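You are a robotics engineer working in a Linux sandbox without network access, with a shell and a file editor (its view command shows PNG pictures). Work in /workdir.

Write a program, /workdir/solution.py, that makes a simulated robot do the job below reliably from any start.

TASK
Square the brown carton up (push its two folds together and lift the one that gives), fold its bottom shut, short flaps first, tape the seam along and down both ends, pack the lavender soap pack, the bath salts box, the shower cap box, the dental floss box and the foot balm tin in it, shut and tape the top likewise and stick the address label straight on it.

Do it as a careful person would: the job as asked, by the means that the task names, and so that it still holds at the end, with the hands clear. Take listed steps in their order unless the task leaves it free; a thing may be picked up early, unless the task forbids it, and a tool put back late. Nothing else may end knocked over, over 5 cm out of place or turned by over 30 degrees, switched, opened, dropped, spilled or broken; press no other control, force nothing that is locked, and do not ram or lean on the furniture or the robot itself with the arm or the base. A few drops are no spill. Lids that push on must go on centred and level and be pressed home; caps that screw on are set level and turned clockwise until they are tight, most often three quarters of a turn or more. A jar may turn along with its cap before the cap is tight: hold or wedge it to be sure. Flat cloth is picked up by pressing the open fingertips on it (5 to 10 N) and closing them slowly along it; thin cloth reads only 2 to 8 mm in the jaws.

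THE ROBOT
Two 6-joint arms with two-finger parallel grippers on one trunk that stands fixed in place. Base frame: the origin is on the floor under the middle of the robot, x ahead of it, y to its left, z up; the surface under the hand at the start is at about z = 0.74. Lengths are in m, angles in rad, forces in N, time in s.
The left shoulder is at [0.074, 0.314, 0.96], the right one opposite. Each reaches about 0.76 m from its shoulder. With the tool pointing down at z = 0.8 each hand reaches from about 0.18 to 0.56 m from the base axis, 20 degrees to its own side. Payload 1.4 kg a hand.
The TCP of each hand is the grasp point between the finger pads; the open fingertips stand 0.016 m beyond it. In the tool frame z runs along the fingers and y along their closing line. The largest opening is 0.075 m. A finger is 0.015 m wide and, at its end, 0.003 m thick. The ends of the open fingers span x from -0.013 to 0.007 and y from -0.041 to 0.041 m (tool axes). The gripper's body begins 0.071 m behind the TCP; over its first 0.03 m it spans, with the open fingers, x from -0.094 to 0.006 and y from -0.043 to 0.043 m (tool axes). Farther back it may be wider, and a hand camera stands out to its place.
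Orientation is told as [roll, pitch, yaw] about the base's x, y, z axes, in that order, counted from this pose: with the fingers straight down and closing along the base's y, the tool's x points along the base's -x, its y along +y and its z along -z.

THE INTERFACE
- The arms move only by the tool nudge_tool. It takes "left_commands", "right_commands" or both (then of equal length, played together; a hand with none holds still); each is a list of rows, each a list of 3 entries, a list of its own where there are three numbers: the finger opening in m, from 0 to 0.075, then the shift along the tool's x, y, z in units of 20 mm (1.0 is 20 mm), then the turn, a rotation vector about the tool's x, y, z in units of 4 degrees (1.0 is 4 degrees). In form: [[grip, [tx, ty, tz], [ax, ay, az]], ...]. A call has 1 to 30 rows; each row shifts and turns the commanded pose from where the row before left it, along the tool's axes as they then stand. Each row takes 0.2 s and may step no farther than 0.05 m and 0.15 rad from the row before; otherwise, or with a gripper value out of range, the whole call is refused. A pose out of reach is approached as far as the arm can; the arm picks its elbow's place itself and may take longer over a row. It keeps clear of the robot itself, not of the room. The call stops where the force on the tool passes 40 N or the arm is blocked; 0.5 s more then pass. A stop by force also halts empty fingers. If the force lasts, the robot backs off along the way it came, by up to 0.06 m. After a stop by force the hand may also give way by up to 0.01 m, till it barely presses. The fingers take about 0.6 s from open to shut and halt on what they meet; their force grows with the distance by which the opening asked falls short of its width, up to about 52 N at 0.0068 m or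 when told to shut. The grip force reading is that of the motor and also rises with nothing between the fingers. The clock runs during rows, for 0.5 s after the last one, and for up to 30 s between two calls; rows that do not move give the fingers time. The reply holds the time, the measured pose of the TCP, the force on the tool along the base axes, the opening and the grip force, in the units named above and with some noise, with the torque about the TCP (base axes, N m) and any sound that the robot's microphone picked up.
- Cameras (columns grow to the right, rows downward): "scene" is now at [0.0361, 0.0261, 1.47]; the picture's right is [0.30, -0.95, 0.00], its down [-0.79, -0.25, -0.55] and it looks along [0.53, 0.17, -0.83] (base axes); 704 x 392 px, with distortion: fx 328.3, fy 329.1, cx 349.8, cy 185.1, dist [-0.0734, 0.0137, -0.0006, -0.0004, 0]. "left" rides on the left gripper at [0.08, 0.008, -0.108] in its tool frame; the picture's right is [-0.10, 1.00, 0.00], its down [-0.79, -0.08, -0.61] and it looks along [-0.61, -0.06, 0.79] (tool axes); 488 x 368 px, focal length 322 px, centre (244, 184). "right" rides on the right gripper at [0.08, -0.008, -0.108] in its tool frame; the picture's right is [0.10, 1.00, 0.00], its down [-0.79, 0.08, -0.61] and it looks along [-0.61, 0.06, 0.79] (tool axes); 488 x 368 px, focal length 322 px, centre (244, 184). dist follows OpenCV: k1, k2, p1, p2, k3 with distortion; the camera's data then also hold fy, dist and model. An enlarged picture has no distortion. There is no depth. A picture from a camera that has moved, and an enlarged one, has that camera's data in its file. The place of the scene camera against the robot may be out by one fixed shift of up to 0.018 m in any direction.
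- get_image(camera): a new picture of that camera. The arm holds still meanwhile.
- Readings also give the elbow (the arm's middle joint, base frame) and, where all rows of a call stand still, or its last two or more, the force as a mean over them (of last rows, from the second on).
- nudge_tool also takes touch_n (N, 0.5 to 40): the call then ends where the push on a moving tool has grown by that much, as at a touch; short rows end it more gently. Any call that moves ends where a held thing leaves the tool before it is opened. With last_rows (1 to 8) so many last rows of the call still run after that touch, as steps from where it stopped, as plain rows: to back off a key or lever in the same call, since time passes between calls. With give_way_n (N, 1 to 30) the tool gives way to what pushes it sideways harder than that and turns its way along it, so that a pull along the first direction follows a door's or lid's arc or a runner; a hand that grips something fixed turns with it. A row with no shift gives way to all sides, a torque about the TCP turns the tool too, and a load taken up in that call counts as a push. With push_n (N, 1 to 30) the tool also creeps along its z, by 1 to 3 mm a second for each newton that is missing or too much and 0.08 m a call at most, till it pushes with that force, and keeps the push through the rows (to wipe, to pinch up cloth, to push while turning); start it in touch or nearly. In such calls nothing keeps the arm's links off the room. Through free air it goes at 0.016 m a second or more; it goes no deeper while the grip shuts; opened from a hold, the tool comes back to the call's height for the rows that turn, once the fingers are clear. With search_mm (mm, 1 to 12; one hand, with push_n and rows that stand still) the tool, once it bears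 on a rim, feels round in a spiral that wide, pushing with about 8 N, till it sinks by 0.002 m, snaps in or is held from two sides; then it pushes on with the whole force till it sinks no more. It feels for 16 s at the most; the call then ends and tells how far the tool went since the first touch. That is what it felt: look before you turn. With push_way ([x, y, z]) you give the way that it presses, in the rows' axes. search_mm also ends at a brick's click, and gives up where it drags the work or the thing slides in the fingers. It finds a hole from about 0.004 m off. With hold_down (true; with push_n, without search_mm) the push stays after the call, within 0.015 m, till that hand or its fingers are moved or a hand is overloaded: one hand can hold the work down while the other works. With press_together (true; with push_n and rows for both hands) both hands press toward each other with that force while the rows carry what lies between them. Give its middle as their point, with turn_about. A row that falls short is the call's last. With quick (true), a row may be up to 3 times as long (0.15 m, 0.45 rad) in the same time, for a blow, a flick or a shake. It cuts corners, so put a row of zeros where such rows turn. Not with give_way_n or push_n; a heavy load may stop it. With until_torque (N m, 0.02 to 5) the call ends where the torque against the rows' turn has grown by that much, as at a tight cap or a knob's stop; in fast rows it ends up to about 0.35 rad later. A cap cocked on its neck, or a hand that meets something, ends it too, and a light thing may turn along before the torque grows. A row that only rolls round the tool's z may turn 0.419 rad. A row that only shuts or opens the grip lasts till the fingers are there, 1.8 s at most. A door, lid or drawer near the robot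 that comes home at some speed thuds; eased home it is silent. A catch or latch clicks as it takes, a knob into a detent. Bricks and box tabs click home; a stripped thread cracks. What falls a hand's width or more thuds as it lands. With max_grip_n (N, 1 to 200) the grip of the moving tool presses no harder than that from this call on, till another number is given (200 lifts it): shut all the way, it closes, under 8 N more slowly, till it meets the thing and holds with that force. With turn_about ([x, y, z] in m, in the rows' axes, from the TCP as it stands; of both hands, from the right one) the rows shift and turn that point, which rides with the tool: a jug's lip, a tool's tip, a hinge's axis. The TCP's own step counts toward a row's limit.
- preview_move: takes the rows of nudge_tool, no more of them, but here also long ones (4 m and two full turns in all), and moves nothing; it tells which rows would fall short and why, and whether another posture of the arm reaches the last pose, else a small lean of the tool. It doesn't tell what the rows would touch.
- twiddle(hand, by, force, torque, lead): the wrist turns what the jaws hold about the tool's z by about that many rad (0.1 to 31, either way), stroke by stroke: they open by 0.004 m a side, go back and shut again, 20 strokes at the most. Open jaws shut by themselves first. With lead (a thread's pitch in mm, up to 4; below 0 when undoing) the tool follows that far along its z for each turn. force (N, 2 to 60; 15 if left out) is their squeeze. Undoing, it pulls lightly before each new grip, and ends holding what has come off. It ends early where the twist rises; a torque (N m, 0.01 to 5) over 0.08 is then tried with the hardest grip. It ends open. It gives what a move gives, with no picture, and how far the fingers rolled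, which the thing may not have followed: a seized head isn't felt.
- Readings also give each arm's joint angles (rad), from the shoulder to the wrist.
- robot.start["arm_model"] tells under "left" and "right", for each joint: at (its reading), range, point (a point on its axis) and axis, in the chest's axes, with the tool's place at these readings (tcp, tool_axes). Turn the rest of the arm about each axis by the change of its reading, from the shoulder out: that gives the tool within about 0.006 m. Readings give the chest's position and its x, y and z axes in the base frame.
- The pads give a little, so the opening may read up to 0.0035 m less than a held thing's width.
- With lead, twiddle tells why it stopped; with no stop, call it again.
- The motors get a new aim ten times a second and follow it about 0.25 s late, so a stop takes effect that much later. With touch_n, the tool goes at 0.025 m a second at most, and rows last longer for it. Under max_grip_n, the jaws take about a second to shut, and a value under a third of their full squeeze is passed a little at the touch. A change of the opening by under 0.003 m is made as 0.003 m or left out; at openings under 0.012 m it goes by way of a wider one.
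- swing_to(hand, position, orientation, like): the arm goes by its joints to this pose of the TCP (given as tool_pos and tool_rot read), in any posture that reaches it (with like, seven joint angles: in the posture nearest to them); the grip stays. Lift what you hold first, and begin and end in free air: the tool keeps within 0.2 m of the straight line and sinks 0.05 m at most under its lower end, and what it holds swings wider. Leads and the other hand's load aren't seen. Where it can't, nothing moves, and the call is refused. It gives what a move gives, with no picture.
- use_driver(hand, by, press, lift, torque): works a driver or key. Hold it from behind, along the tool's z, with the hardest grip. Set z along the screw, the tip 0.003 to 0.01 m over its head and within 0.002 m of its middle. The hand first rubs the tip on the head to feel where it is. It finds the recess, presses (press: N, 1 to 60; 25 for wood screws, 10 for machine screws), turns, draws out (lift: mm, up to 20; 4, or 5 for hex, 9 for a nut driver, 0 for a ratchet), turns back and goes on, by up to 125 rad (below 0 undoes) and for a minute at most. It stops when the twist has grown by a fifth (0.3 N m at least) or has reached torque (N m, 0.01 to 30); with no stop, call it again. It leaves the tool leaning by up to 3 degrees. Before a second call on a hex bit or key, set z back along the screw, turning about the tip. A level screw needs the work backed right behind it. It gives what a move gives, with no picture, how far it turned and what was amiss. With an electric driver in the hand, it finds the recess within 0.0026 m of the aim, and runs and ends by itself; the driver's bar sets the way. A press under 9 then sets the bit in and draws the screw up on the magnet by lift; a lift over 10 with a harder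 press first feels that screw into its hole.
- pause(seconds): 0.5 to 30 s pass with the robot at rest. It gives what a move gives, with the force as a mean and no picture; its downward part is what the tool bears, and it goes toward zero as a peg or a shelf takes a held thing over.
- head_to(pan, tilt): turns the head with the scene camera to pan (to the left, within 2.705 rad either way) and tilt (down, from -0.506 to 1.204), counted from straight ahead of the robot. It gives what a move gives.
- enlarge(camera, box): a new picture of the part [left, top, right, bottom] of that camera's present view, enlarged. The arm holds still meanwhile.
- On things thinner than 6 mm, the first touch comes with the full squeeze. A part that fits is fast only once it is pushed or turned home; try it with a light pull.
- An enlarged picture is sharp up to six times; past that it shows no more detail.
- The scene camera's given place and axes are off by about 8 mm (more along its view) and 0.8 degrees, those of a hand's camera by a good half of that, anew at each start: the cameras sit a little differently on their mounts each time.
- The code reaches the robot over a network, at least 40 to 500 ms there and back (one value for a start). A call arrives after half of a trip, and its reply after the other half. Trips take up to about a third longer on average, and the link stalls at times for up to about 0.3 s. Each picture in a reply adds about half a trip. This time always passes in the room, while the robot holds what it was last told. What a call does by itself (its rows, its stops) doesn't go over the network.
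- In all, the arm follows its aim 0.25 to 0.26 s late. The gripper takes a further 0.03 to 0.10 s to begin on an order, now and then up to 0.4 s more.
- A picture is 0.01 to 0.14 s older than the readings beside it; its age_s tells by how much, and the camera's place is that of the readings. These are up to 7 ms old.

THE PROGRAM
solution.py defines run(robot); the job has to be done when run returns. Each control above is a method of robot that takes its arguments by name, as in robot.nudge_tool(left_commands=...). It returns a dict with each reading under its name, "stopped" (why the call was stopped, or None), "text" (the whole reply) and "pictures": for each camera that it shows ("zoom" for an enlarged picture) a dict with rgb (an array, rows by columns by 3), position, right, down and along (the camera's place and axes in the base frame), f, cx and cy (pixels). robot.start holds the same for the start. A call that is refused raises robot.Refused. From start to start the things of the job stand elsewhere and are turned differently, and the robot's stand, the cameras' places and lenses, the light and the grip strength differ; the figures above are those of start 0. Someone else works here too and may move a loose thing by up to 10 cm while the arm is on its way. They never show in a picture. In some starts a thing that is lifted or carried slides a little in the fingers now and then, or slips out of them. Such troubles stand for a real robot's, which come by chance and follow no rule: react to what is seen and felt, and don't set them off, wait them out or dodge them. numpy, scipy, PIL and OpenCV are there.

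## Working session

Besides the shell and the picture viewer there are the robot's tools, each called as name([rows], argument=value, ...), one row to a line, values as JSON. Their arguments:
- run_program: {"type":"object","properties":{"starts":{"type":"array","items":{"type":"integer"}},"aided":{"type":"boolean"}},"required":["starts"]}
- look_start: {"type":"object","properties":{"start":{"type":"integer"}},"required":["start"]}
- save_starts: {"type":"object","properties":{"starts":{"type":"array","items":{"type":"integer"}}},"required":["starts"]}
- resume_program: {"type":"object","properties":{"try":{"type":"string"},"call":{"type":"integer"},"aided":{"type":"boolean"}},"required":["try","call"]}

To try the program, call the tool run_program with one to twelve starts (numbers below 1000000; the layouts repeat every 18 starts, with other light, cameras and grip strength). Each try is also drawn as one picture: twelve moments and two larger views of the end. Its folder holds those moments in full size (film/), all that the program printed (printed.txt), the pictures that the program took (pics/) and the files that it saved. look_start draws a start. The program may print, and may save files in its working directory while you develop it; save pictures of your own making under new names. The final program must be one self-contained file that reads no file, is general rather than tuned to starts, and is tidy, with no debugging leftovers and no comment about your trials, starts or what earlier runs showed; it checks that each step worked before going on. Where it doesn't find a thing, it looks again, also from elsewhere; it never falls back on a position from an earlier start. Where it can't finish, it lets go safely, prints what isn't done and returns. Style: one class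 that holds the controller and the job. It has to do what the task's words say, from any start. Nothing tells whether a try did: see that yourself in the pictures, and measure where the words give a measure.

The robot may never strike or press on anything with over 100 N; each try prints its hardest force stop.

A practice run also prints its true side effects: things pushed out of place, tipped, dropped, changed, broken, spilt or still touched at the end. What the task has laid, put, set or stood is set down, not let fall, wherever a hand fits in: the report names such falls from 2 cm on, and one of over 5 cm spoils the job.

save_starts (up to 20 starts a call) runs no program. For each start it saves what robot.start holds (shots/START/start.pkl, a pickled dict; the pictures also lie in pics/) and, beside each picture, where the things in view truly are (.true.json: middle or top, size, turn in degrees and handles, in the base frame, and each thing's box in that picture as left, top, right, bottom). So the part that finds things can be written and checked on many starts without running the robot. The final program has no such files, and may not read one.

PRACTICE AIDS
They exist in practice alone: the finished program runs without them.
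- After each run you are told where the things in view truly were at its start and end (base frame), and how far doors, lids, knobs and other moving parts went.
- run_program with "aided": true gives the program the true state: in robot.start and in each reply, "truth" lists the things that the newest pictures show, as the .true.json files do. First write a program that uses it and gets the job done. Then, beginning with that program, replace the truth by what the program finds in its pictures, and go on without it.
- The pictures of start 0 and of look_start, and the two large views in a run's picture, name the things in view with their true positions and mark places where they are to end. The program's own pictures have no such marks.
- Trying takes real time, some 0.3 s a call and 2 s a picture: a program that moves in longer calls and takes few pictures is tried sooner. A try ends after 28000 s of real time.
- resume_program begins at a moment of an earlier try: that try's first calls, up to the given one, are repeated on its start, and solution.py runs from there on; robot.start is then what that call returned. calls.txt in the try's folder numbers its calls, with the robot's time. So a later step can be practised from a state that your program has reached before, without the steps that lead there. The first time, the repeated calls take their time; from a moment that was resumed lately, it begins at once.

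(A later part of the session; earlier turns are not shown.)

run_program(starts=[169,170,171,172,173,174,175,176,177,178,179,180], aided=false)

```text
start 169: the program ran to its end; ended at 1497 s after 678 calls; force stops 0; side effects: none; picture: runs/146_start169/film.png
truly, at the start (base frame, m): brown carton middle [0.426, 0.039, 0.742], turned -92.0 degrees; lavender soap pack middle [0.353, 0.226, 0.754], turned 92.0 degrees; brown carton inside top [0.381, 0.041, 0.818], turned -92.0 degrees; bath salts box middle [0.33, 0.336, 0.759], turned 92.0 degrees; shower cap box middle [0.433, 0.288, 0.751], turned -112.0 degrees; dental floss box middle [0.385, 0.445, 0.75], turned 28.0 degrees; foot balm tin middle [0.248, 0.269, 0.752], turned 164.0 degrees; brown carton back bottom flap middle [0.331, -0.107, 0.751], turned to 0.0 degrees (shut 90.0, open 0.0); brown carton front bottom flap middle [0.337, 0.043, 0.742], turned to 0.0 degrees (shut 90.0, open 0.0); brown carton left bottom flap middle [0.342, 0.078, 0.748], turned to 0.0 degrees (shut 90.0, open 0.0); brown carton back wall middle [0.419, -0.111, 0.751], turned to 178.0 degrees (shut 90.0, open 0.0); brown carton left wall middle [0.427, 0.074, 0.748], turned to 2.0 degrees (shut 90.0, open 0.0); brown carton back top flap middle [0.508, -0.114, 0.751], turned to 0.0 degrees (shut 90.0, open 0.0); brown carton front top flap middle [0.514, 0.035, 0.742], turned to 0.0 degrees (shut 90.0, open 0.0); brown carton left top flap middle [0.512, 0.071, 0.748], turned to 0.0 degrees (shut 90.0, open 0.0); wall lamp plug middle [0.498, 0.612, 1.122], turned -90.0 degrees
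truly, at the end (base frame, m): brown carton middle [0.512, 0.031, 0.792], turned -26.0 degrees; address label middle [0.464, -0.065, 0.845], turned -116.0 degrees; blue tape gun middle [0.429, -0.406, 0.769], turned -6.0 degrees; wall lamp plug middle [0.498, 0.612, 1.122], turned -90.0 degrees; wall lamp cord middle [0.495, 0.546, 1.343]; brown carton back wall middle [0.442, -0.106, 0.792], turned to 89.5 degrees (shut 90.0, open 0.0); brown carton back top flap middle [0.459, -0.071, 0.843], turned to 90.2 degrees (shut 90.0, open 0.0)
truly, parts that move: brown carton back bottom flap turns from 90 (shut) to 0 (open) degrees: 0 at the start, -86.4 to 90.4 on the way, 90 at the end; brown carton front bottom flap turns from 90 (shut) to 0 (open) degrees: 0 at the start, -11.9 to 90.4 on the way, 90 at the end; brown carton left bottom flap turns from 90 (shut) to 0 (open) degrees: 0 at the start, -0.6 to 151 on the way, 89.7 at the end; brown carton back wall turns from 90 (shut) to 0 (open) degrees: 178 at the start, 45 to 178 on the way, 89.5 at the end; brown carton left wall turns from 90 (shut) to 0 (open) degrees: 2 at the start, 2 to 135 on the way, 90.5 at the end; brown carton back top flap turns from 90 (shut) to 0 (open) degrees: 0 at the start, -1.7 to 90.3 on the way, 90.2 at the end; brown carton front top flap turns from 90 (shut) to 0 (open) degrees: 0 at the start, -2.1 to 90.3 on the way, 90.2 at the end; brown carton left top flap turns from 90 (shut) to 0 (open) degrees: 0 at the start, -22.9 to 134.3 on the way, 89.9 at the end
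The carton is packed, taped and labelled.

start 170: the program ran to its end; ended at 1505 s after 741 calls; force stops 0; side effects: none; picture: runs/146_start170/film.png
truly, at the start (base frame, m): brown carton middle [0.451, -0.115, 0.742], turned 7.0 degrees; lavender soap pack middle [0.319, 0.248, 0.754], turned -105.0 degrees; brown carton inside top [0.456, -0.159, 0.818], turned 7.0 degrees; bath salts box middle [0.408, 0.332, 0.759], turned -54.0 degrees; shower cap box middle [0.413, 0.115, 0.751], turned 127.0 degrees; dental floss box middle [0.465, 0.225, 0.75], turned -3.0 degrees; foot balm tin middle [0.546, 0.294, 0.752], turned -44.0 degrees; address label middle [0.753, -0.276, 0.815], turned -83.0 degrees; brown carton left wall middle [0.416, -0.119, 0.748], turned to 2.0 degrees (shut 90.0, open 0.0); brown carton left top flap middle [0.405, -0.035, 0.748], turned to 0.0 degrees (shut 90.0, open 0.0); brown carton left bottom flap middle [0.426, -0.204, 0.748], turned to 0.0 degrees (shut 90.0, open 0.0); brown carton front top flap middle [0.44, -0.027, 0.742], turned to 0.0 degrees (shut 90.0, open 0.0); brown carton front bottom flap middle [0.462, -0.203, 0.742], turned to 0.0 degrees (shut 90.0, open 0.0); brown carton back wall middle [0.599, -0.097, 0.751], turned to 178.0 degrees (shut 90.0, open 0.0); wall lamp plug middle [0.597, 0.512, 1.122], turned -90.0 degrees; brown carton back top flap middle [0.589, -0.008, 0.751], turned to 0.0 degrees (shut 90.0, open 0.0)
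truly, at the end (base frame, m): brown carton middle [0.433, -0.153, 0.792], turned 148.0 degrees; address label middle [0.456, -0.112, 0.845], turned -122.0 degrees; wall lamp plug middle [0.597, 0.512, 1.122], turned -90.0 degrees; blue tape gun middle [0.527, -0.351, 0.769], turned -2.0 degrees; brown carton front top flap middle [0.453, -0.12, 0.843], turned to 90.2 degrees (shut 90.0, open 0.0); brown carton right top flap middle [0.412, -0.049, 0.839], turned to 89.9 degrees (shut 90.0, open 0.0); brown carton left top flap middle [0.537, -0.127, 0.839], turned to 89.9 degrees (shut 90.0, open 0.0)
truly, parts that move: brown carton left wall turns from 90 (shut) to 0 (open) degrees: 2 at the start, 2 to 135 on the way, 90.5 at the end; brown carton left top flap turns from 90 (shut) to 0 (open) degrees: 0 at the start, -24.6 to 134.2 on the way, 89.9 at the end; brown carton left bottom flap turns from 90 (shut) to 0 (open) degrees: 0 at the start, -0.7 to 156.3 on the way, 89.7 at the end; brown carton front top flap turns from 90 (shut) to 0 (open) degrees: 0 at the start, -3.5 to 90.3 on the way, 90.2 at the end; brown carton front bottom flap turns from 90 (shut) to 0 (open) degrees: 0 at the start, -7.7 to 90.4 on the way, 90 at the end; brown carton back wall turns from 90 (shut) to 0 (open) degrees: 178 at the start, 45 to 178 on the way, 89.5 at the end; brown carton back top flap turns from 90 (shut) to 0 (open) degrees: 0 at the start, -3.1 to 90.3 on the way, 90.2 at the end; brown carton right top flap turns from 90 (shut) to 0 (open) degrees: -0 at the start, -18.4 to 140.7 on the way, 89.9 at the end
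The carton is packed, taped and labelled.

start 171: the program ran to its end; ended at 1705 s after 789 calls; force stops 0; side effects: none; picture: runs/146_start171/film.png
truly, at the start (base frame, m): brown carton middle [0.39, -0.009, 0.742], turned -94.0 degrees; lavender soap pack middle [0.247, 0.201, 0.754], turned -23.0 degrees; brown carton inside top [0.345, -0.005, 0.818], turned -94.0 degrees; bath salts box middle [0.32, 0.286, 0.759], turned 7.0 degrees; shower cap box middle [0.41, 0.227, 0.751], turned -90.0 degrees; dental floss box middle [0.445, 0.325, 0.75], turned 57.0 degrees; foot balm tin middle [0.326, 0.407, 0.752], turned 90.0 degrees; address label middle [0.591, -0.138, 0.815], turned -92.0 degrees; brown carton front bottom flap middle [0.301, -0.002, 0.742], turned to 0.0 degrees (shut 90.0, open 0.0); brown carton left bottom flap middle [0.308, 0.032, 0.748], turned to 0.0 degrees (shut 90.0, open 0.0); brown carton back bottom flap middle [0.291, -0.152, 0.751], turned to 0.0 degrees (shut 90.0, open 0.0); brown carton left wall middle [0.392, 0.027, 0.748], turned to 2.0 degrees (shut 90.0, open 0.0); brown carton back wall middle [0.379, -0.158, 0.751], turned to 178.0 degrees (shut 90.0, open 0.0); brown carton left top flap middle [0.477, 0.021, 0.748], turned to 0.0 degrees (shut 90.0, open 0.0); brown carton front top flap middle [0.478, -0.015, 0.742], turned to 0.0 degrees (shut 90.0, open 0.0); brown carton back top flap middle [0.468, -0.164, 0.751], turned to 0.0 degrees (shut 90.0, open 0.0)
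truly, at the end (base frame, m): brown carton middle [0.466, 0.13, 0.792], turned -18.0 degrees; address label middle [0.435, 0.037, 0.845], turned -107.0 degrees; blue tape gun middle [0.404, -0.416, 0.769], turned -16.0 degrees; wall lamp plug middle [0.498, 0.612, 1.122], turned -90.0 degrees; brown carton left top flap middle [0.372, 0.079, 0.839], turned to 89.9 degrees (shut 90.0, open 0.0); brown carton left wall middle [0.335, 0.091, 0.792], turned to 90.5 degrees (shut 90.0, open 0.0); wall lamp cord middle [0.495, 0.546, 1.343]; brown carton front top flap middle [0.454, 0.094, 0.843], turned to 90.2 degrees (shut 90.0, open 0.0)
truly, parts that move: brown carton front bottom flap turns from 90 (shut) to 0 (open) degrees: 0 at the start, -9.2 to 90.4 on the way, 90 at the end; brown carton left bottom flap turns from 90 (shut) to 0 (open) degrees: 0 at the start, 0 to 150.4 on the way, 89.7 at the end; brown carton back bottom flap turns from 90 (shut) to 0 (open) degrees: 0 at the start, -87.1 to 90.4 on the way, 90 at the end; brown carton left wall turns from 90 (shut) to 0 (open) degrees: 2 at the start, 2 to 135 on the way, 90.5 at the end; brown carton back wall turns from 90 (shut) to 0 (open) degrees: 178 at the start, 45 to 178 on the way, 89.5 at the end; brown carton left top flap turns from 90 (shut) to 0 (open) degrees: 0 at the start, -20.4 to 134.3 on the way, 89.9 at the end; brown carton front top flap turns from 90 (shut) to 0 (open) degrees: 0 at the start, -2.7 to 90.3 on the way, 90.2 at the end; brown carton back top flap turns from 90 (shut) to 0 (open) degrees: 0 at the start, -1.3 to 90.3 on the way, 90.2 at the end
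The carton is packed, taped and labelled.

start 172: the program ran to its end; ended at 1641 s after 754 calls; force stops 0; side effects: none; picture: runs/146_start172/film.png
truly, at the start (base frame, m): lavender soap pack middle [0.397, 0.047, 0.754], turned 100.0 degrees; brown carton inside top [0.33, -0.12, 0.818], turned -95.0 degrees; bath salts box middle [0.299, 0.207, 0.759], turned -24.0 degrees; shower cap box middle [0.487, 0.109, 0.751], turned -96.0 degrees; dental floss box middle [0.452, 0.25, 0.75], turned 20.0 degrees; foot balm tin middle [0.406, 0.15, 0.752], turned 100.0 degrees; address label middle [0.603, -0.29, 0.815], turned -91.0 degrees; brown carton back wall middle [0.36, -0.273, 0.751], turned to 178.0 degrees (shut 90.0, open 0.0); brown carton back bottom flap middle [0.271, -0.265, 0.751], turned to 0.0 degrees (shut 90.0, open 0.0); brown carton front bottom flap middle [0.286, -0.115, 0.742], turned to 0.0 degrees (shut 90.0, open 0.0); brown carton left wall middle [0.377, -0.089, 0.748], turned to 2.0 degrees (shut 90.0, open 0.0); brown carton left bottom flap middle [0.293, -0.081, 0.748], turned to 0.0 degrees (shut 90.0, open 0.0); brown carton back top flap middle [0.448, -0.282, 0.751], turned to 0.0 degrees (shut 90.0, open 0.0); brown carton front top flap middle [0.462, -0.132, 0.742], turned to 0.0 degrees (shut 90.0, open 0.0); brown carton left top flap middle [0.462, -0.097, 0.748], turned to 0.0 degrees (shut 90.0, open 0.0); wall lamp plug middle [0.548, 0.462, 1.122], turned -90.0 degrees
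truly, at the end (base frame, m): brown carton middle [0.429, -0.146, 0.792], turned 150.0 degrees; address label middle [0.454, -0.109, 0.845], turned -119.0 degrees; wall lamp plug middle [0.548, 0.462, 1.122], turned -90.0 degrees; blue tape gun middle [0.462, -0.504, 0.769], turned 24.0 degrees; brown carton front top flap middle [0.448, -0.114, 0.843], turned to 90.2 degrees (shut 90.0, open 0.0); brown carton right top flap middle [0.404, -0.044, 0.839], turned to 89.9 degrees (shut 90.0, open 0.0)
truly, parts that move: brown carton back wall turns from 90 (shut) to 0 (open) degrees: 178 at the start, 45 to 178 on the way, 89.5 at the end; brown carton back bottom flap turns from 90 (shut) to 0 (open) degrees: 0 at the start, -89 to 90.4 on the way, 90 at the end; brown carton front bottom flap turns from 90 (shut) to 0 (open) degrees: 0 at the start, -11.1 to 90.4 on the way, 90 at the end; brown carton left wall turns from 90 (shut) to 0 (open) degrees: 2 at the start, 2 to 135 on the way, 90.5 at the end; brown carton left bottom flap turns from 90 (shut) to 0 (open) degrees: 0 at the start, -1.9 to 154.6 on the way, 89.7 at the end; brown carton back top flap turns from 90 (shut) to 0 (open) degrees: 0 at the start, -1.8 to 90.3 on the way, 90.2 at the end; brown carton front top flap turns from 90 (shut) to 0 (open) degrees: 0 at the start, -2.6 to 90.3 on the way, 90.2 at the end; brown carton left top flap turns from 90 (shut) to 0 (open) degrees: 0 at the start, -21.6 to 134.4 on the way, 89.9 at the end
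The carton is packed, taped and labelled.

start 173: the program ran to its end; ended at 1851 s after 741 calls; force stops 0; side effects: none; picture: runs/146_start173/film.png
truly, at the start (base frame, m): brown carton middle [0.37, -0.054, 0.742], turned -74.0 degrees; lavender soap pack middle [0.371, 0.216, 0.754], turned 108.0 degrees; brown carton inside top [0.328, -0.066, 0.818], turned -74.0 degrees; bath salts box middle [0.341, 0.342, 0.759], turned -155.0 degrees; shower cap box middle [0.45, 0.168, 0.751], turned 82.0 degrees; dental floss box middle [0.227, 0.081, 0.75], turned -163.0 degrees; foot balm tin middle [0.236, 0.22, 0.752], turned 171.0 degrees; address label middle [0.625, -0.309, 0.815], turned -89.0 degrees; brown carton front bottom flap middle [0.285, -0.079, 0.742], turned to 0.0 degrees (shut 90.0, open 0.0); brown carton left bottom flap middle [0.279, -0.044, 0.748], turned to 0.0 degrees (shut 90.0, open 0.0); brown carton left wall middle [0.361, -0.02, 0.748], turned to 2.0 degrees (shut 90.0, open 0.0); brown carton back bottom flap middle [0.327, -0.223, 0.751], turned to 0.0 degrees (shut 90.0, open 0.0); brown carton back wall middle [0.412, -0.198, 0.751], turned to 178.0 degrees (shut 90.0, open 0.0); brown carton left top flap middle [0.442, 0.003, 0.748], turned to 0.0 degrees (shut 90.0, open 0.0); brown carton front top flap middle [0.456, -0.029, 0.742], turned to 0.0 degrees (shut 90.0, open 0.0); brown carton back top flap middle [0.497, -0.174, 0.751], turned to 0.0 degrees (shut 90.0, open 0.0)
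truly, at the end (base frame, m): brown carton middle [0.384, -0.177, 0.792], turned 128.0 degrees; address label middle [0.423, -0.152, 0.845], turned -142.0 degrees; brown carton front top flap middle [0.414, -0.153, 0.843], turned to 90.1 degrees (shut 90.0, open 0.0); blue tape gun middle [0.482, -0.509, 0.769], turned 18.0 degrees; brown carton left top flap middle [0.491, -0.188, 0.839], turned to 89.9 degrees (shut 90.0, open 0.0); brown carton left wall middle [0.514, -0.218, 0.792], turned to 90.5 degrees (shut 90.0, open 0.0); brown carton right top flap middle [0.4, -0.072, 0.839], turned to 89.9 degrees (shut 90.0, open 0.0); brown carton back top flap middle [0.476, -0.107, 0.843], turned to 90.2 degrees (shut 90.0, open 0.0)
truly, parts that move: brown carton front bottom flap turns from 90 (shut) to 0 (open) degrees: 0 at the start, -9.2 to 90.3 on the way, 90 at the end; brown carton left bottom flap turns from 90 (shut) to 0 (open) degrees: 0 at the start, 0 to 149.8 on the way, 89.7 at the end; brown carton left wall turns from 90 (shut) to 0 (open) degrees: 2 at the start, 2 to 135 on the way, 90.5 at the end; brown carton back bottom flap turns from 90 (shut) to 0 (open) degrees: 0 at the start, -88.8 to 90.3 on the way, 90 at the end; brown carton back wall turns from 90 (shut) to 0 (open) degrees: 178 at the start, 45 to 178 on the way, 89.5 at the end; brown carton left top flap turns from 90 (shut) to 0 (open) degrees: 0 at the start, -17.3 to 134.4 on the way, 89.9 at the end; brown carton front top flap turns from 90 (shut) to 0 (open) degrees: 0 at the start, -3.5 to 90.3 on the way, 90.1 at the end; brown carton back top flap turns from 90 (shut) to 0 (open) degrees: 0 at the start, -0.7 to 90.3 on the way, 90.2 at the end
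The carton is packed, taped and labelled.

start 174: the program ran to its end; ended at 1580 s after 722 calls; force stops 0; side effects: none; picture: runs/146_start174/film.png
truly, at the start (base frame, m): brown carton middle [0.492, 0.017, 0.742], turned -113.0 degrees; lavender soap pack middle [0.315, 0.339, 0.754], turned -87.0 degrees; brown carton inside top [0.451, 0.034, 0.818], turned -113.0 degrees; bath salts box middle [0.483, 0.214, 0.759], turned -175.0 degrees; shower cap box middle [0.44, 0.417, 0.751], turned 140.0 degrees; dental floss box middle [0.393, 0.258, 0.75], turned -84.0 degrees; foot balm tin middle [0.32, 0.158, 0.752], turned 117.0 degrees; address label middle [0.671, -0.206, 0.815], turned -61.0 degrees; brown carton back bottom flap middle [0.351, -0.086, 0.751], turned to 0.0 degrees (shut 90.0, open 0.0); brown carton left bottom flap middle [0.428, 0.083, 0.748], turned to 0.0 degrees (shut 90.0, open 0.0); brown carton back wall middle [0.432, -0.121, 0.751], turned to 178.0 degrees (shut 90.0, open 0.0); brown carton front bottom flap middle [0.41, 0.052, 0.742], turned to 0.0 degrees (shut 90.0, open 0.0); brown carton left wall middle [0.506, 0.049, 0.748], turned to 2.0 degrees (shut 90.0, open 0.0); brown carton back top flap middle [0.514, -0.156, 0.751], turned to 0.0 degrees (shut 90.0, open 0.0); brown carton front top flap middle [0.573, -0.018, 0.742], turned to 0.0 degrees (shut 90.0, open 0.0); brown carton left top flap middle [0.584, 0.015, 0.748], turned to 0.0 degrees (shut 90.0, open 0.0)
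truly, at the end (base frame, m): brown carton middle [0.422, -0.107, 0.792], turned 148.0 degrees; address label middle [0.448, -0.065, 0.845], turned -122.0 degrees; blue tape gun middle [0.44, -0.382, 0.769], turned 3.0 degrees; wall lamp plug middle [0.547, 0.562, 1.122], turned -90.0 degrees; brown carton front top flap middle [0.442, -0.074, 0.843], turned to 90.2 degrees (shut 90.0, open 0.0)
truly, parts that move: brown carton back bottom flap turns from 90 (shut) to 0 (open) degrees: 0 at the start, -86.2 to 90.4 on the way, 90 at the end; brown carton left bottom flap turns from 90 (shut) to 0 (open) degrees: 0 at the start, -0.2 to 156.9 on the way, 89.7 at the end; brown carton back wall turns from 90 (shut) to 0 (open) degrees: 178 at the start, 45 to 178 on the way, 89.4 at the end; brown carton front bottom flap turns from 90 (shut) to 0 (open) degrees: 0 at the start, -7 to 90.4 on the way, 90 at the end; brown carton left wall turns from 90 (shut) to 0 (open) degrees: 2 at the start, 2 to 135 on the way, 90.6 at the end; brown carton back top flap turns from 90 (shut) to 0 (open) degrees: 0 at the start, -1.6 to 90.3 on the way, 90.2 at the end; brown carton front top flap turns from 90 (shut) to 0 (open) degrees: 0 at the start, -2.1 to 90.3 on the way, 90.2 at the end; brown carton left top flap turns from 90 (shut) to 0 (open) degrees: 0 at the start, -18.8 to 134.1 on the way, 89.9 at the end
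The carton is packed, taped and labelled.

start 175: the program ran to its end; ended at 1552 s after 747 calls; force stops 0; side effects: none; picture: runs/146_start175/film.png
truly, at the start (base frame, m): brown carton middle [0.428, -0.11, 0.742], turned -103.0 degrees; lavender soap pack middle [0.347, 0.072, 0.754], turned 123.0 degrees; brown carton inside top [0.384, -0.099, 0.818], turned -103.0 degrees; bath salts box middle [0.486, 0.066, 0.759], turned -7.0 degrees; shower cap box middle [0.446, 0.258, 0.751], turned -111.0 degrees; dental floss box middle [0.29, 0.272, 0.75], turned -25.0 degrees; foot balm tin middle [0.385, 0.172, 0.752], turned -78.0 degrees; address label middle [0.665, -0.236, 0.815], turned -117.0 degrees; brown carton back bottom flap middle [0.307, -0.235, 0.751], turned to 0.0 degrees (shut 90.0, open 0.0); brown carton front bottom flap middle [0.341, -0.089, 0.742], turned to 0.0 degrees (shut 90.0, open 0.0); brown carton left bottom flap middle [0.353, -0.056, 0.748], turned to 0.0 degrees (shut 90.0, open 0.0); brown carton back wall middle [0.394, -0.256, 0.751], turned to 178.0 degrees (shut 90.0, open 0.0); brown carton left wall middle [0.436, -0.075, 0.748], turned to 2.0 degrees (shut 90.0, open 0.0); brown carton back top flap middle [0.48, -0.276, 0.751], turned to 0.0 degrees (shut 90.0, open 0.0); brown carton front top flap middle [0.514, -0.13, 0.742], turned to 0.0 degrees (shut 90.0, open 0.0); brown carton left top flap middle [0.518, -0.095, 0.748], turned to 0.0 degrees (shut 90.0, open 0.0)
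truly, at the end (base frame, m): brown carton middle [0.501, 0.024, 0.792], turned -32.0 degrees; address label middle [0.445, -0.067, 0.845], turned -122.0 degrees; wall lamp plug middle [0.548, 0.462, 1.122], turned -90.0 degrees; blue tape gun middle [0.453, -0.529, 0.769], turned -10.0 degrees; brown carton back wall middle [0.417, -0.105, 0.792], turned to 89.5 degrees (shut 90.0, open 0.0); brown carton back top flap middle [0.437, -0.073, 0.843], turned to 90.2 degrees (shut 90.0, open 0.0)
truly, parts that move: brown carton back bottom flap turns from 90 (shut) to 0 (open) degrees: 0 at the start, -84.4 to 90.3 on the way, 90 at the end; brown carton front bottom flap turns from 90 (shut) to 0 (open) degrees: 0 at the start, -14.3 to 90.3 on the way, 90 at the end; brown carton left bottom flap turns from 90 (shut) to 0 (open) degrees: 0 at the start, -1.8 to 148.3 on the way, 89.7 at the end; brown carton back wall turns from 90 (shut) to 0 (open) degrees: 178 at the start, 45 to 178 on the way, 89.5 at the end; brown carton left wall turns from 90 (shut) to 0 (open) degrees: 2 at the start, 2 to 135 on the way, 90.5 at the end; brown carton back top flap turns from 90 (shut) to 0 (open) degrees: 0 at the start, -1.6 to 90.4 on the way, 90.2 at the end; brown carton front top flap turns from 90 (shut) to 0 (open) degrees: 0 at the start, -3.3 to 90.3 on the way, 90.3 at the end; brown carton left top flap turns from 90 (shut) to 0 (open) degrees: 0 at the start, -18.7 to 134.4 on the way, 90 at the end
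The carton is packed, taped and labelled.

start 176: the program ran to its end; ended at 1653 s after 700 calls; force stops 0; side effects: none; picture: runs/146_start176/film.png
truly, at the start (base frame, m): brown carton middle [0.429, -0.108, 0.742], turned -83.0 degrees; lavender soap pack middle [0.305, 0.27, 0.754], turned 131.0 degrees; brown carton inside top [0.385, -0.114, 0.818], turned -83.0 degrees; bath salts box middle [0.377, 0.169, 0.759], turned 103.0 degrees; shower cap box middle [0.46, 0.124, 0.751], turned 115.0 degrees; dental floss box middle [0.401, 0.303, 0.75], turned -9.0 degrees; foot balm tin middle [0.355, 0.064, 0.752], turned 88.0 degrees; address label middle [0.651, -0.292, 0.815], turned -56.0 degrees; brown carton front bottom flap middle [0.341, -0.12, 0.742], turned to 0.0 degrees (shut 90.0, open 0.0); brown carton left bottom flap middle [0.34, -0.085, 0.748], turned to 0.0 degrees (shut 90.0, open 0.0); brown carton back bottom flap middle [0.36, -0.269, 0.751], turned to 0.0 degrees (shut 90.0, open 0.0); brown carton left wall middle [0.424, -0.074, 0.748], turned to 2.0 degrees (shut 90.0, open 0.0); brown carton back wall middle [0.448, -0.257, 0.751], turned to 178.0 degrees (shut 90.0, open 0.0); brown carton left top flap middle [0.509, -0.063, 0.748], turned to 0.0 degrees (shut 90.0, open 0.0); brown carton front top flap middle [0.517, -0.097, 0.742], turned to 0.0 degrees (shut 90.0, open 0.0); brown carton back top flap middle [0.536, -0.246, 0.751], turned to 0.0 degrees (shut 90.0, open 0.0)
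truly, at the end (base frame, m): brown carton middle [0.396, -0.192, 0.792], turned 139.0 degrees; address label middle [0.429, -0.161, 0.845], turned -130.0 degrees; wall lamp plug middle [0.548, 0.462, 1.122], turned -90.0 degrees; brown carton front top flap middle [0.421, -0.163, 0.843], turned to 90.2 degrees (shut 90.0, open 0.0); blue tape gun middle [0.492, -0.517, 0.769], turned 20.0 degrees; brown carton left top flap middle [0.503, -0.182, 0.839], turned to 89.9 degrees (shut 90.0, open 0.0); brown carton right top flap middle [0.391, -0.086, 0.839], turned to 89.9 degrees (shut 90.0, open 0.0); brown carton front bottom flap middle [0.421, -0.163, 0.742], turned to 90.0 degrees (shut 90.0, open 0.0); brown carton left wall middle [0.531, -0.207, 0.792], turned to 90.4 degrees (shut 90.0, open 0.0); brown carton back top flap middle [0.473, -0.105, 0.843], turned to 90.2 degrees (shut 90.0, open 0.0); wall lamp cord middle [0.545, 0.396, 1.343]; brown carton right wall middle [0.362, -0.061, 0.792], turned to 90.4 degrees (shut 90.0, open 0.0)
truly, parts that move: brown carton front bottom flap turns from 90 (shut) to 0 (open) degrees: 0 at the start, -18.4 to 90.4 on the way, 90 at the end; brown carton left bottom flap turns from 90 (shut) to 0 (open) degrees: 0 at the start, -0.3 to 156.2 on the way, 89.7 at the end; brown carton back bottom flap turns from 90 (shut) to 0 (open) degrees: 0 at the start, -78.8 to 90.4 on the way, 90 at the end; brown carton left wall turns from 90 (shut) to 0 (open) degrees: 2 at the start, 2 to 135 on the way, 90.4 at the end; brown carton back wall turns from 90 (shut) to 0 (open) degrees: 178 at the start, 45 to 178 on the way, 89.6 at the end; brown carton left top flap turns from 90 (shut) to 0 (open) degrees: 0 at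 the start, -20.2 to 134.4 on the way, 89.9 at the end; brown carton front top flap turns from 90 (shut) to 0 (open) degrees: 0 at the start, -3.2 to 90.3 on the way, 90.2 at the end; brown carton back top flap turns from 90 (shut) to 0 (open) degrees: 0 at the start, -1.2 to 90.3 on the way, 90.2 at the end
The carton is packed, taped and labelled.

start 177: the program ran to its end; ended at 1533 s after 722 calls; force stops 0; side effects: none; picture: runs/146_start177/film.png
truly, at the start (base frame, m): lavender soap pack middle [0.405, 0.323, 0.754], turned 75.0 degrees; brown carton inside top [0.468, 0.061, 0.818], turned -107.0 degrees; bath salts box middle [0.492, 0.264, 0.759], turned -71.0 degrees; shower cap box middle [0.582, 0.262, 0.751], turned -70.0 degrees; dental floss box middle [0.609, 0.453, 0.75], turned 93.0 degrees; foot balm tin middle [0.516, 0.367, 0.752], turned -170.0 degrees; address label middle [0.768, -0.033, 0.815], turned -59.0 degrees; brown carton back bottom flap middle [0.383, -0.07, 0.751], turned to 0.0 degrees (shut 90.0, open 0.0); brown carton front bottom flap middle [0.426, 0.074, 0.742], turned to 0.0 degrees (shut 90.0, open 0.0); brown carton left bottom flap middle [0.439, 0.107, 0.748], turned to 0.0 degrees (shut 90.0, open 0.0); brown carton back wall middle [0.468, -0.095, 0.751], turned to 178.0 degrees (shut 90.0, open 0.0); brown carton left wall middle [0.521, 0.082, 0.748], turned to 2.0 degrees (shut 90.0, open 0.0); brown carton back top flap middle [0.553, -0.12, 0.751], turned to 0.0 degrees (shut 90.0, open 0.0); brown carton front top flap middle [0.596, 0.024, 0.742], turned to 0.0 degrees (shut 90.0, open 0.0); brown carton left top flap middle [0.602, 0.058, 0.748], turned to 0.0 degrees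 (shut 90.0, open 0.0)
truly, at the end (base frame, m): brown carton middle [0.52, 0.052, 0.792], turned -34.0 degrees; address label middle [0.46, -0.038, 0.845], turned -124.0 degrees; blue tape gun middle [0.539, -0.313, 0.769], turned 20.0 degrees; brown carton left wall middle [0.384, 0.051, 0.792], turned to 90.6 degrees (shut 90.0, open 0.0); brown carton left top flap middle [0.415, 0.029, 0.839], turned to 89.9 degrees (shut 90.0, open 0.0)
truly, parts that move: brown carton back bottom flap turns from 90 (shut) to 0 (open) degrees: 0 at the start, -82.3 to 90.4 on the way, 90 at the end; brown carton front bottom flap turns from 90 (shut) to 0 (open) degrees: 0 at the start, -3.3 to 90.4 on the way, 90 at the end; brown carton left bottom flap turns from 90 (shut) to 0 (open) degrees: 0 at the start, -3.5 to 156.3 on the way, 89.7 at the end; brown carton back wall turns from 90 (shut) to 0 (open) degrees: 178 at the start, 45 to 178 on the way, 89.4 at the end; brown carton left wall turns from 90 (shut) to 0 (open) degrees: 2 at the start, 2 to 135 on the way, 90.6 at the end; brown carton back top flap turns from 90 (shut) to 0 (open) degrees: 0 at the start, -2.5 to 90.3 on the way, 90.2 at the end; brown carton front top flap turns from 90 (shut) to 0 (open) degrees: 0 at the start, -2.4 to 90.3 on the way, 90.2 at the end; brown carton left top flap turns from 90 (shut) to 0 (open) degrees: 0 at the start, -18.4 to 134.1 on the way, 89.9 at the end
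The carton is packed, taped and labelled.

start 178: the program ran to its end; ended at 1738 s after 724 calls; force stops 0; side effects: none; picture: runs/146_start178/film.png
truly, at the start (base frame, m): lavender soap pack middle [0.321, 0.158, 0.754], turned -161.0 degrees; brown carton inside top [0.459, -0.085, 0.818], turned -99.0 degrees; bath salts box middle [0.437, 0.117, 0.759], turned -154.0 degrees; shower cap box middle [0.336, 0.249, 0.751], turned -40.0 degrees; dental floss box middle [0.452, 0.203, 0.75], turned 165.0 degrees; foot balm tin middle [0.389, 0.339, 0.752], turned 112.0 degrees; address label middle [0.7, -0.255, 0.815], turned -90.0 degrees; blue tape gun middle [0.437, -0.44, 0.769], turned -13.0 degrees; wall lamp plug middle [0.548, 0.512, 1.122], turned -90.0 degrees; brown carton right bottom flap middle [0.392, -0.262, 0.744], turned to -0.0 degrees (shut 90.0, open 0.0); brown carton right wall middle [0.476, -0.275, 0.744], turned to 2.0 degrees (shut 90.0, open 0.0); brown carton back bottom flap middle [0.393, -0.227, 0.751], turned to 0.0 degrees (shut 90.0, open 0.0); brown carton back wall middle [0.481, -0.24, 0.751], turned to 178.0 degrees (shut 90.0, open 0.0); brown carton back top flap middle [0.569, -0.253, 0.751], turned to 0.0 degrees (shut 90.0, open 0.0); wall lamp cord middle [0.545, 0.446, 1.343]
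truly, at the end (base frame, m): brown carton middle [0.411, -0.218, 0.792], turned 139.0 degrees; address label middle [0.442, -0.176, 0.845], turned -131.0 degrees; blue tape gun middle [0.434, -0.436, 0.769], turned -11.0 degrees; wall lamp plug middle [0.548, 0.512, 1.122], turned -90.0 degrees; brown carton front top flap middle [0.436, -0.189, 0.843], turned to 90.2 degrees (shut 90.0, open 0.0); brown carton left top flap middle [0.518, -0.208, 0.839], turned to 89.9 degrees (shut 90.0, open 0.0); brown carton right top flap middle [0.405, -0.113, 0.839], turned to 89.9 degrees (shut 90.0, open 0.0); brown carton front bottom flap middle [0.436, -0.189, 0.742], turned to 90.0 degrees (shut 90.0, open 0.0); brown carton back top flap middle [0.487, -0.131, 0.843], turned to 90.2 degrees (shut 90.0, open 0.0); brown carton left wall middle [0.547, -0.233, 0.792], turned to 90.4 degrees (shut 90.0, open 0.0); brown carton right wall middle [0.377, -0.087, 0.792], turned to 90.4 degrees (shut 90.0, open 0.0); wall lamp cord middle [0.545, 0.446, 1.343]
truly, parts that move: brown carton right bottom flap turns from 90 (shut) to 0 (open) degrees: -0 at the start, -0.1 to 155.6 on the way, 89.7 at the end; brown carton right wall turns from 90 (shut) to 0 (open) degrees: 2 at the start, 2 to 135 on the way, 90.4 at the end; brown carton back bottom flap turns from 90 (shut) to 0 (open) degrees: 0 at the start, -86.9 to 90.4 on the way, 90 at the end; brown carton back wall turns from 90 (shut) to 0 (open) degrees: 178 at the start, 45 to 178 on the way, 89.6 at the end; brown carton back top flap turns from 90 (shut) to 0 (open) degrees: 0 at the start, -1.2 to 90.3 on the way, 90.2 at the end; brown carton left bottom flap turns from 90 (shut) to 0 (open) degrees: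 0 at the start, -1 to 155.8 on the way, 89.7 at the end; brown carton front bottom flap turns from 90 (shut) to 0 (open) degrees: 0 at the start, -14.3 to 90.4 on the way, 90 at the end; brown carton left wall turns from 90 (shut) to 0 (open) degrees: 2 at the start, 2 to 135 on the way, 90.4 at the end
The carton is packed, taped and labelled.

start 179: the program ran to its end; ended at 1656 s after 761 calls; force stops 0; side effects: none; picture: runs/146_start179/film.png
truly, at the start (base frame, m): brown carton middle [0.325, -0.104, 0.742], turned -97.0 degrees; lavender soap pack middle [0.288, 0.191, 0.754], turned -162.0 degrees; brown carton inside top [0.281, -0.099, 0.818], turned -97.0 degrees; bath salts box middle [0.364, 0.092, 0.759], turned -103.0 degrees; shower cap box middle [0.446, 0.114, 0.751], turned -127.0 degrees; dental floss box middle [0.268, 0.339, 0.75], turned 151.0 degrees; foot balm tin middle [0.399, 0.204, 0.752], turned -50.0 degrees; address label middle [0.574, -0.249, 0.815], turned -71.0 degrees; brown carton left wall middle [0.329, -0.07, 0.748], turned to 2.0 degrees (shut 90.0, open 0.0); brown carton left bottom flap middle [0.245, -0.06, 0.748], turned to 0.0 degrees (shut 90.0, open 0.0); brown carton front bottom flap middle [0.237, -0.094, 0.742], turned to 0.0 degrees (shut 90.0, open 0.0); brown carton back wall middle [0.308, -0.253, 0.751], turned to 178.0 degrees (shut 90.0, open 0.0); brown carton left top flap middle [0.414, -0.079, 0.748], turned to 0.0 degrees (shut 90.0, open 0.0); brown carton front top flap middle [0.414, -0.115, 0.742], turned to 0.0 degrees (shut 90.0, open 0.0); brown carton back bottom flap middle [0.22, -0.243, 0.751], turned to 0.0 degrees (shut 90.0, open 0.0); brown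 carton back top flap middle [0.396, -0.264, 0.751], turned to 0.0 degrees (shut 90.0, open 0.0)
truly, at the end (base frame, m): brown carton middle [0.428, -0.076, 0.792], turned 152.0 degrees; address label middle [0.452, -0.037, 0.845], turned -118.0 degrees; wall lamp plug middle [0.498, 0.512, 1.122], turned -90.0 degrees; blue tape gun middle [0.411, -0.467, 0.769], turned 6.0 degrees
truly, parts that move: brown carton left wall turns from 90 (shut) to 0 (open) degrees: 2 at the start, 2 to 135 on the way, 90.8 at the end; brown carton left bottom flap turns from 90 (shut) to 0 (open) degrees: 0 at the start, 0 to 154.6 on the way, 89.7 at the end; brown carton front bottom flap turns from 90 (shut) to 0 (open) degrees: 0 at the start, -15.4 to 90.4 on the way, 90 at the end; brown carton back wall turns from 90 (shut) to 0 (open) degrees: 178 at the start, 45 to 178 on the way, 89.2 at the end; brown carton left top flap turns from 90 (shut) to 0 (open) degrees: 0 at the start, -24.6 to 134.2 on the way, 90 at the end; brown carton front top flap turns from 90 (shut) to 0 (open) degrees: 0 at the start, -3.5 to 90.4 on the way, 90.3 at the end; brown carton back bottom flap turns from 90 (shut) to 0 (open) degrees: 0 at the start, -73.1 to 90.3 on the way, 90 at the end; brown carton back top flap turns from 90 (shut) to 0 (open) degrees: 0 at the start, -1.1 to 90.3 on the way, 90.3 at the end
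The carton is packed, taped and labelled.

start 180: the program ran to its end; ended at 1459 s after 693 calls; force stops 0; side effects: none; picture: runs/146_start180/film.png
truly, at the start (base frame, m): lavender soap pack middle [0.359, 0.228, 0.754], turned 113.0 degrees; brown carton inside top [0.49, 0.038, 0.818], turned -108.0 degrees; bath salts box middle [0.518, 0.205, 0.759], turned 156.0 degrees; shower cap box middle [0.473, 0.339, 0.751], turned -20.0 degrees; dental floss box middle [0.552, 0.435, 0.75], turned 173.0 degrees; foot balm tin middle [0.433, 0.469, 0.752], turned 113.0 degrees; brown carton back bottom flap middle [0.401, -0.091, 0.751], turned to 0.0 degrees (shut 90.0, open 0.0); brown carton front bottom flap middle [0.447, 0.051, 0.742], turned to 0.0 degrees (shut 90.0, open 0.0); brown carton left bottom flap middle [0.462, 0.084, 0.748], turned to 0.0 degrees (shut 90.0, open 0.0); brown carton back wall middle [0.486, -0.119, 0.751], turned to 178.0 degrees (shut 90.0, open 0.0); brown carton left wall middle [0.543, 0.057, 0.748], turned to 2.0 degrees (shut 90.0, open 0.0); brown carton back top flap middle [0.57, -0.146, 0.751], turned to 0.0 degrees (shut 90.0, open 0.0); brown carton front top flap middle [0.616, -0.004, 0.742], turned to 0.0 degrees (shut 90.0, open 0.0); brown carton left top flap middle [0.624, 0.031, 0.748], turned to 0.0 degrees (shut 90.0, open 0.0); wall lamp plug middle [0.598, 0.612, 1.122], turned -90.0 degrees; blue tape gun middle [0.476, -0.358, 0.769], turned 10.0 degrees
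truly, at the end (base frame, m): brown carton middle [0.411, -0.159, 0.792], turned 138.0 degrees; address label middle [0.442, -0.121, 0.845], turned -132.0 degrees; blue tape gun middle [0.471, -0.357, 0.769], turned 12.0 degrees; brown carton front top flap middle [0.437, -0.131, 0.843], turned to 90.2 degrees (shut 90.0, open 0.0); wall lamp plug middle [0.598, 0.612, 1.122], turned -90.0 degrees; brown carton left top flap middle [0.518, -0.151, 0.839], turned to 89.9 degrees (shut 90.0, open 0.0); brown carton right top flap middle [0.408, -0.053, 0.839], turned to 89.9 degrees (shut 90.0, open 0.0); brown carton left wall middle [0.546, -0.176, 0.792], turned to 89.9 degrees (shut 90.0, open 0.0); brown carton back top flap middle [0.488, -0.073, 0.843], turned to 90.2 degrees (shut 90.0, open 0.0)
truly, parts that move: brown carton back bottom flap turns from 90 (shut) to 0 (open) degrees: 0 at the start, -75.8 to 90.3 on the way, 90 at the end; brown carton front bottom flap turns from 90 (shut) to 0 (open) degrees: 0 at the start, -7 to 90.4 on the way, 90 at the end; brown carton left bottom flap turns from 90 (shut) to 0 (open) degrees: 0 at the start, 0 to 155.7 on the way, 89.7 at the end; brown carton back wall turns from 90 (shut) to 0 (open) degrees: 178 at the start, 45 to 178 on the way, 90.1 at the end; brown carton left wall turns from 90 (shut) to 0 (open) degrees: 2 at the start, 2 to 135 on the way, 89.9 at the end; brown carton back top flap turns from 90 (shut) to 0 (open) degrees: 0 at the start, -1.6 to 90.3 on the way, 90.2 at the end; brown carton front top flap turns from 90 (shut) to 0 (open) degrees: 0 at the start, -2.7 to 90.3 on the way, 90.2 at the end; brown carton left top flap turns from 90 (shut) to 0 (open) degrees: 0 at the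 start, -23.2 to 134 on the way, 89.9 at the end
The carton is packed, taped and labelled.
```

```bash
cd /workdir && cmp solution.py keep_146.py && echo same && cat ver.py && ls runs | tail -30
```

```text
same
import glob,json,sys,cv2,numpy as np
from PIL import Image,ImageDraw
run=sys.argv[1];out={'bottom':[],'packed':[],'top':[]}
for d in sorted(glob.glob(f'/workdir/runs/{run}_start*')):
    F=[f for f in sorted(glob.glob(d+'/pics/*zoom.png'),key=lambda f:int(f.split('/')[-1].split('_')[0]))]
    n=[int(f.split('/')[-1].split('_')[0]) for f in F];fs=[json.load(open(f[:-3]+'json'))['f'] for f in F]
    gaps=[i for i in range(1,len(F)) if n[i]-n[i-1]>70]
    if len(gaps)<2: print(d,'few',gaps);continue
    def tape(i):
        return next(k for k in range(i,len(F)) if fs[k]>fs[i]*1.25)
    print(d[-8:],'tape passes',len(gaps))
    lab=[k for k in range(gaps[-1],len(F)-1) if abs(fs[k]-fs[tape(gaps[-1])])<80][-1]
    pk=[k for k in range(gaps[0],gaps[-1]) if 1.3<fs[k]/fs[k-1]<1.4 and n[k]-n[k-1]==1][-1]
    for key,k in (('bottom',tape(gaps[0])),('packed',pk),('top',lab)):
        im=Image.open(F[k]).convert('RGB');w,h=im.size;s=min(w,h);im=im.crop(((w-s)//2,0,(w+s)//2,s)).resize((330,330),Image.LANCZOS)
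        im=Image.fromarray((255*(np.array(im)/255.)**.7).astype('uint8'));ImageDraw.Draw(im).text((3,3),d.split('start')[1]+' '+str(n[k]),fill=(255,255,0));out[key].append(im)
for key,ims in out.items():
    W=Image.new('RGB',(1320,330*((len(ims)+3)//4)))
    for k,i in enumerate(ims): W.paste(i,(k%4*330,k//4*330))
    W.save(f'/workdir/v/{key}.png')
142_start6
143_start114
143_start132
143_start42
143_start6
144_start149
144_start150
144_start151
144_start152
144_start153
144_start154
144_start155
144_start156
144_start157
144_start158
144_start159
144_start160
145_start153
146_start169
146_start170
146_start171
146_start172
146_start173
146_start174
146_start175
146_start176
146_start177
146_start178
146_start179
146_start180
```

```bash
cd /workdir && python3 ver.py 146
```

```text
start169 tape passes 2
start170 tape passes 2
start171 tape passes 2
start172 tape passes 2
start173 tape passes 2
start174 tape passes 2
start175 tape passes 2
start176 tape passes 2
start177 tape passes 2
start178 tape passes 2
start179 tape passes 2
start180 tape passes 2
```

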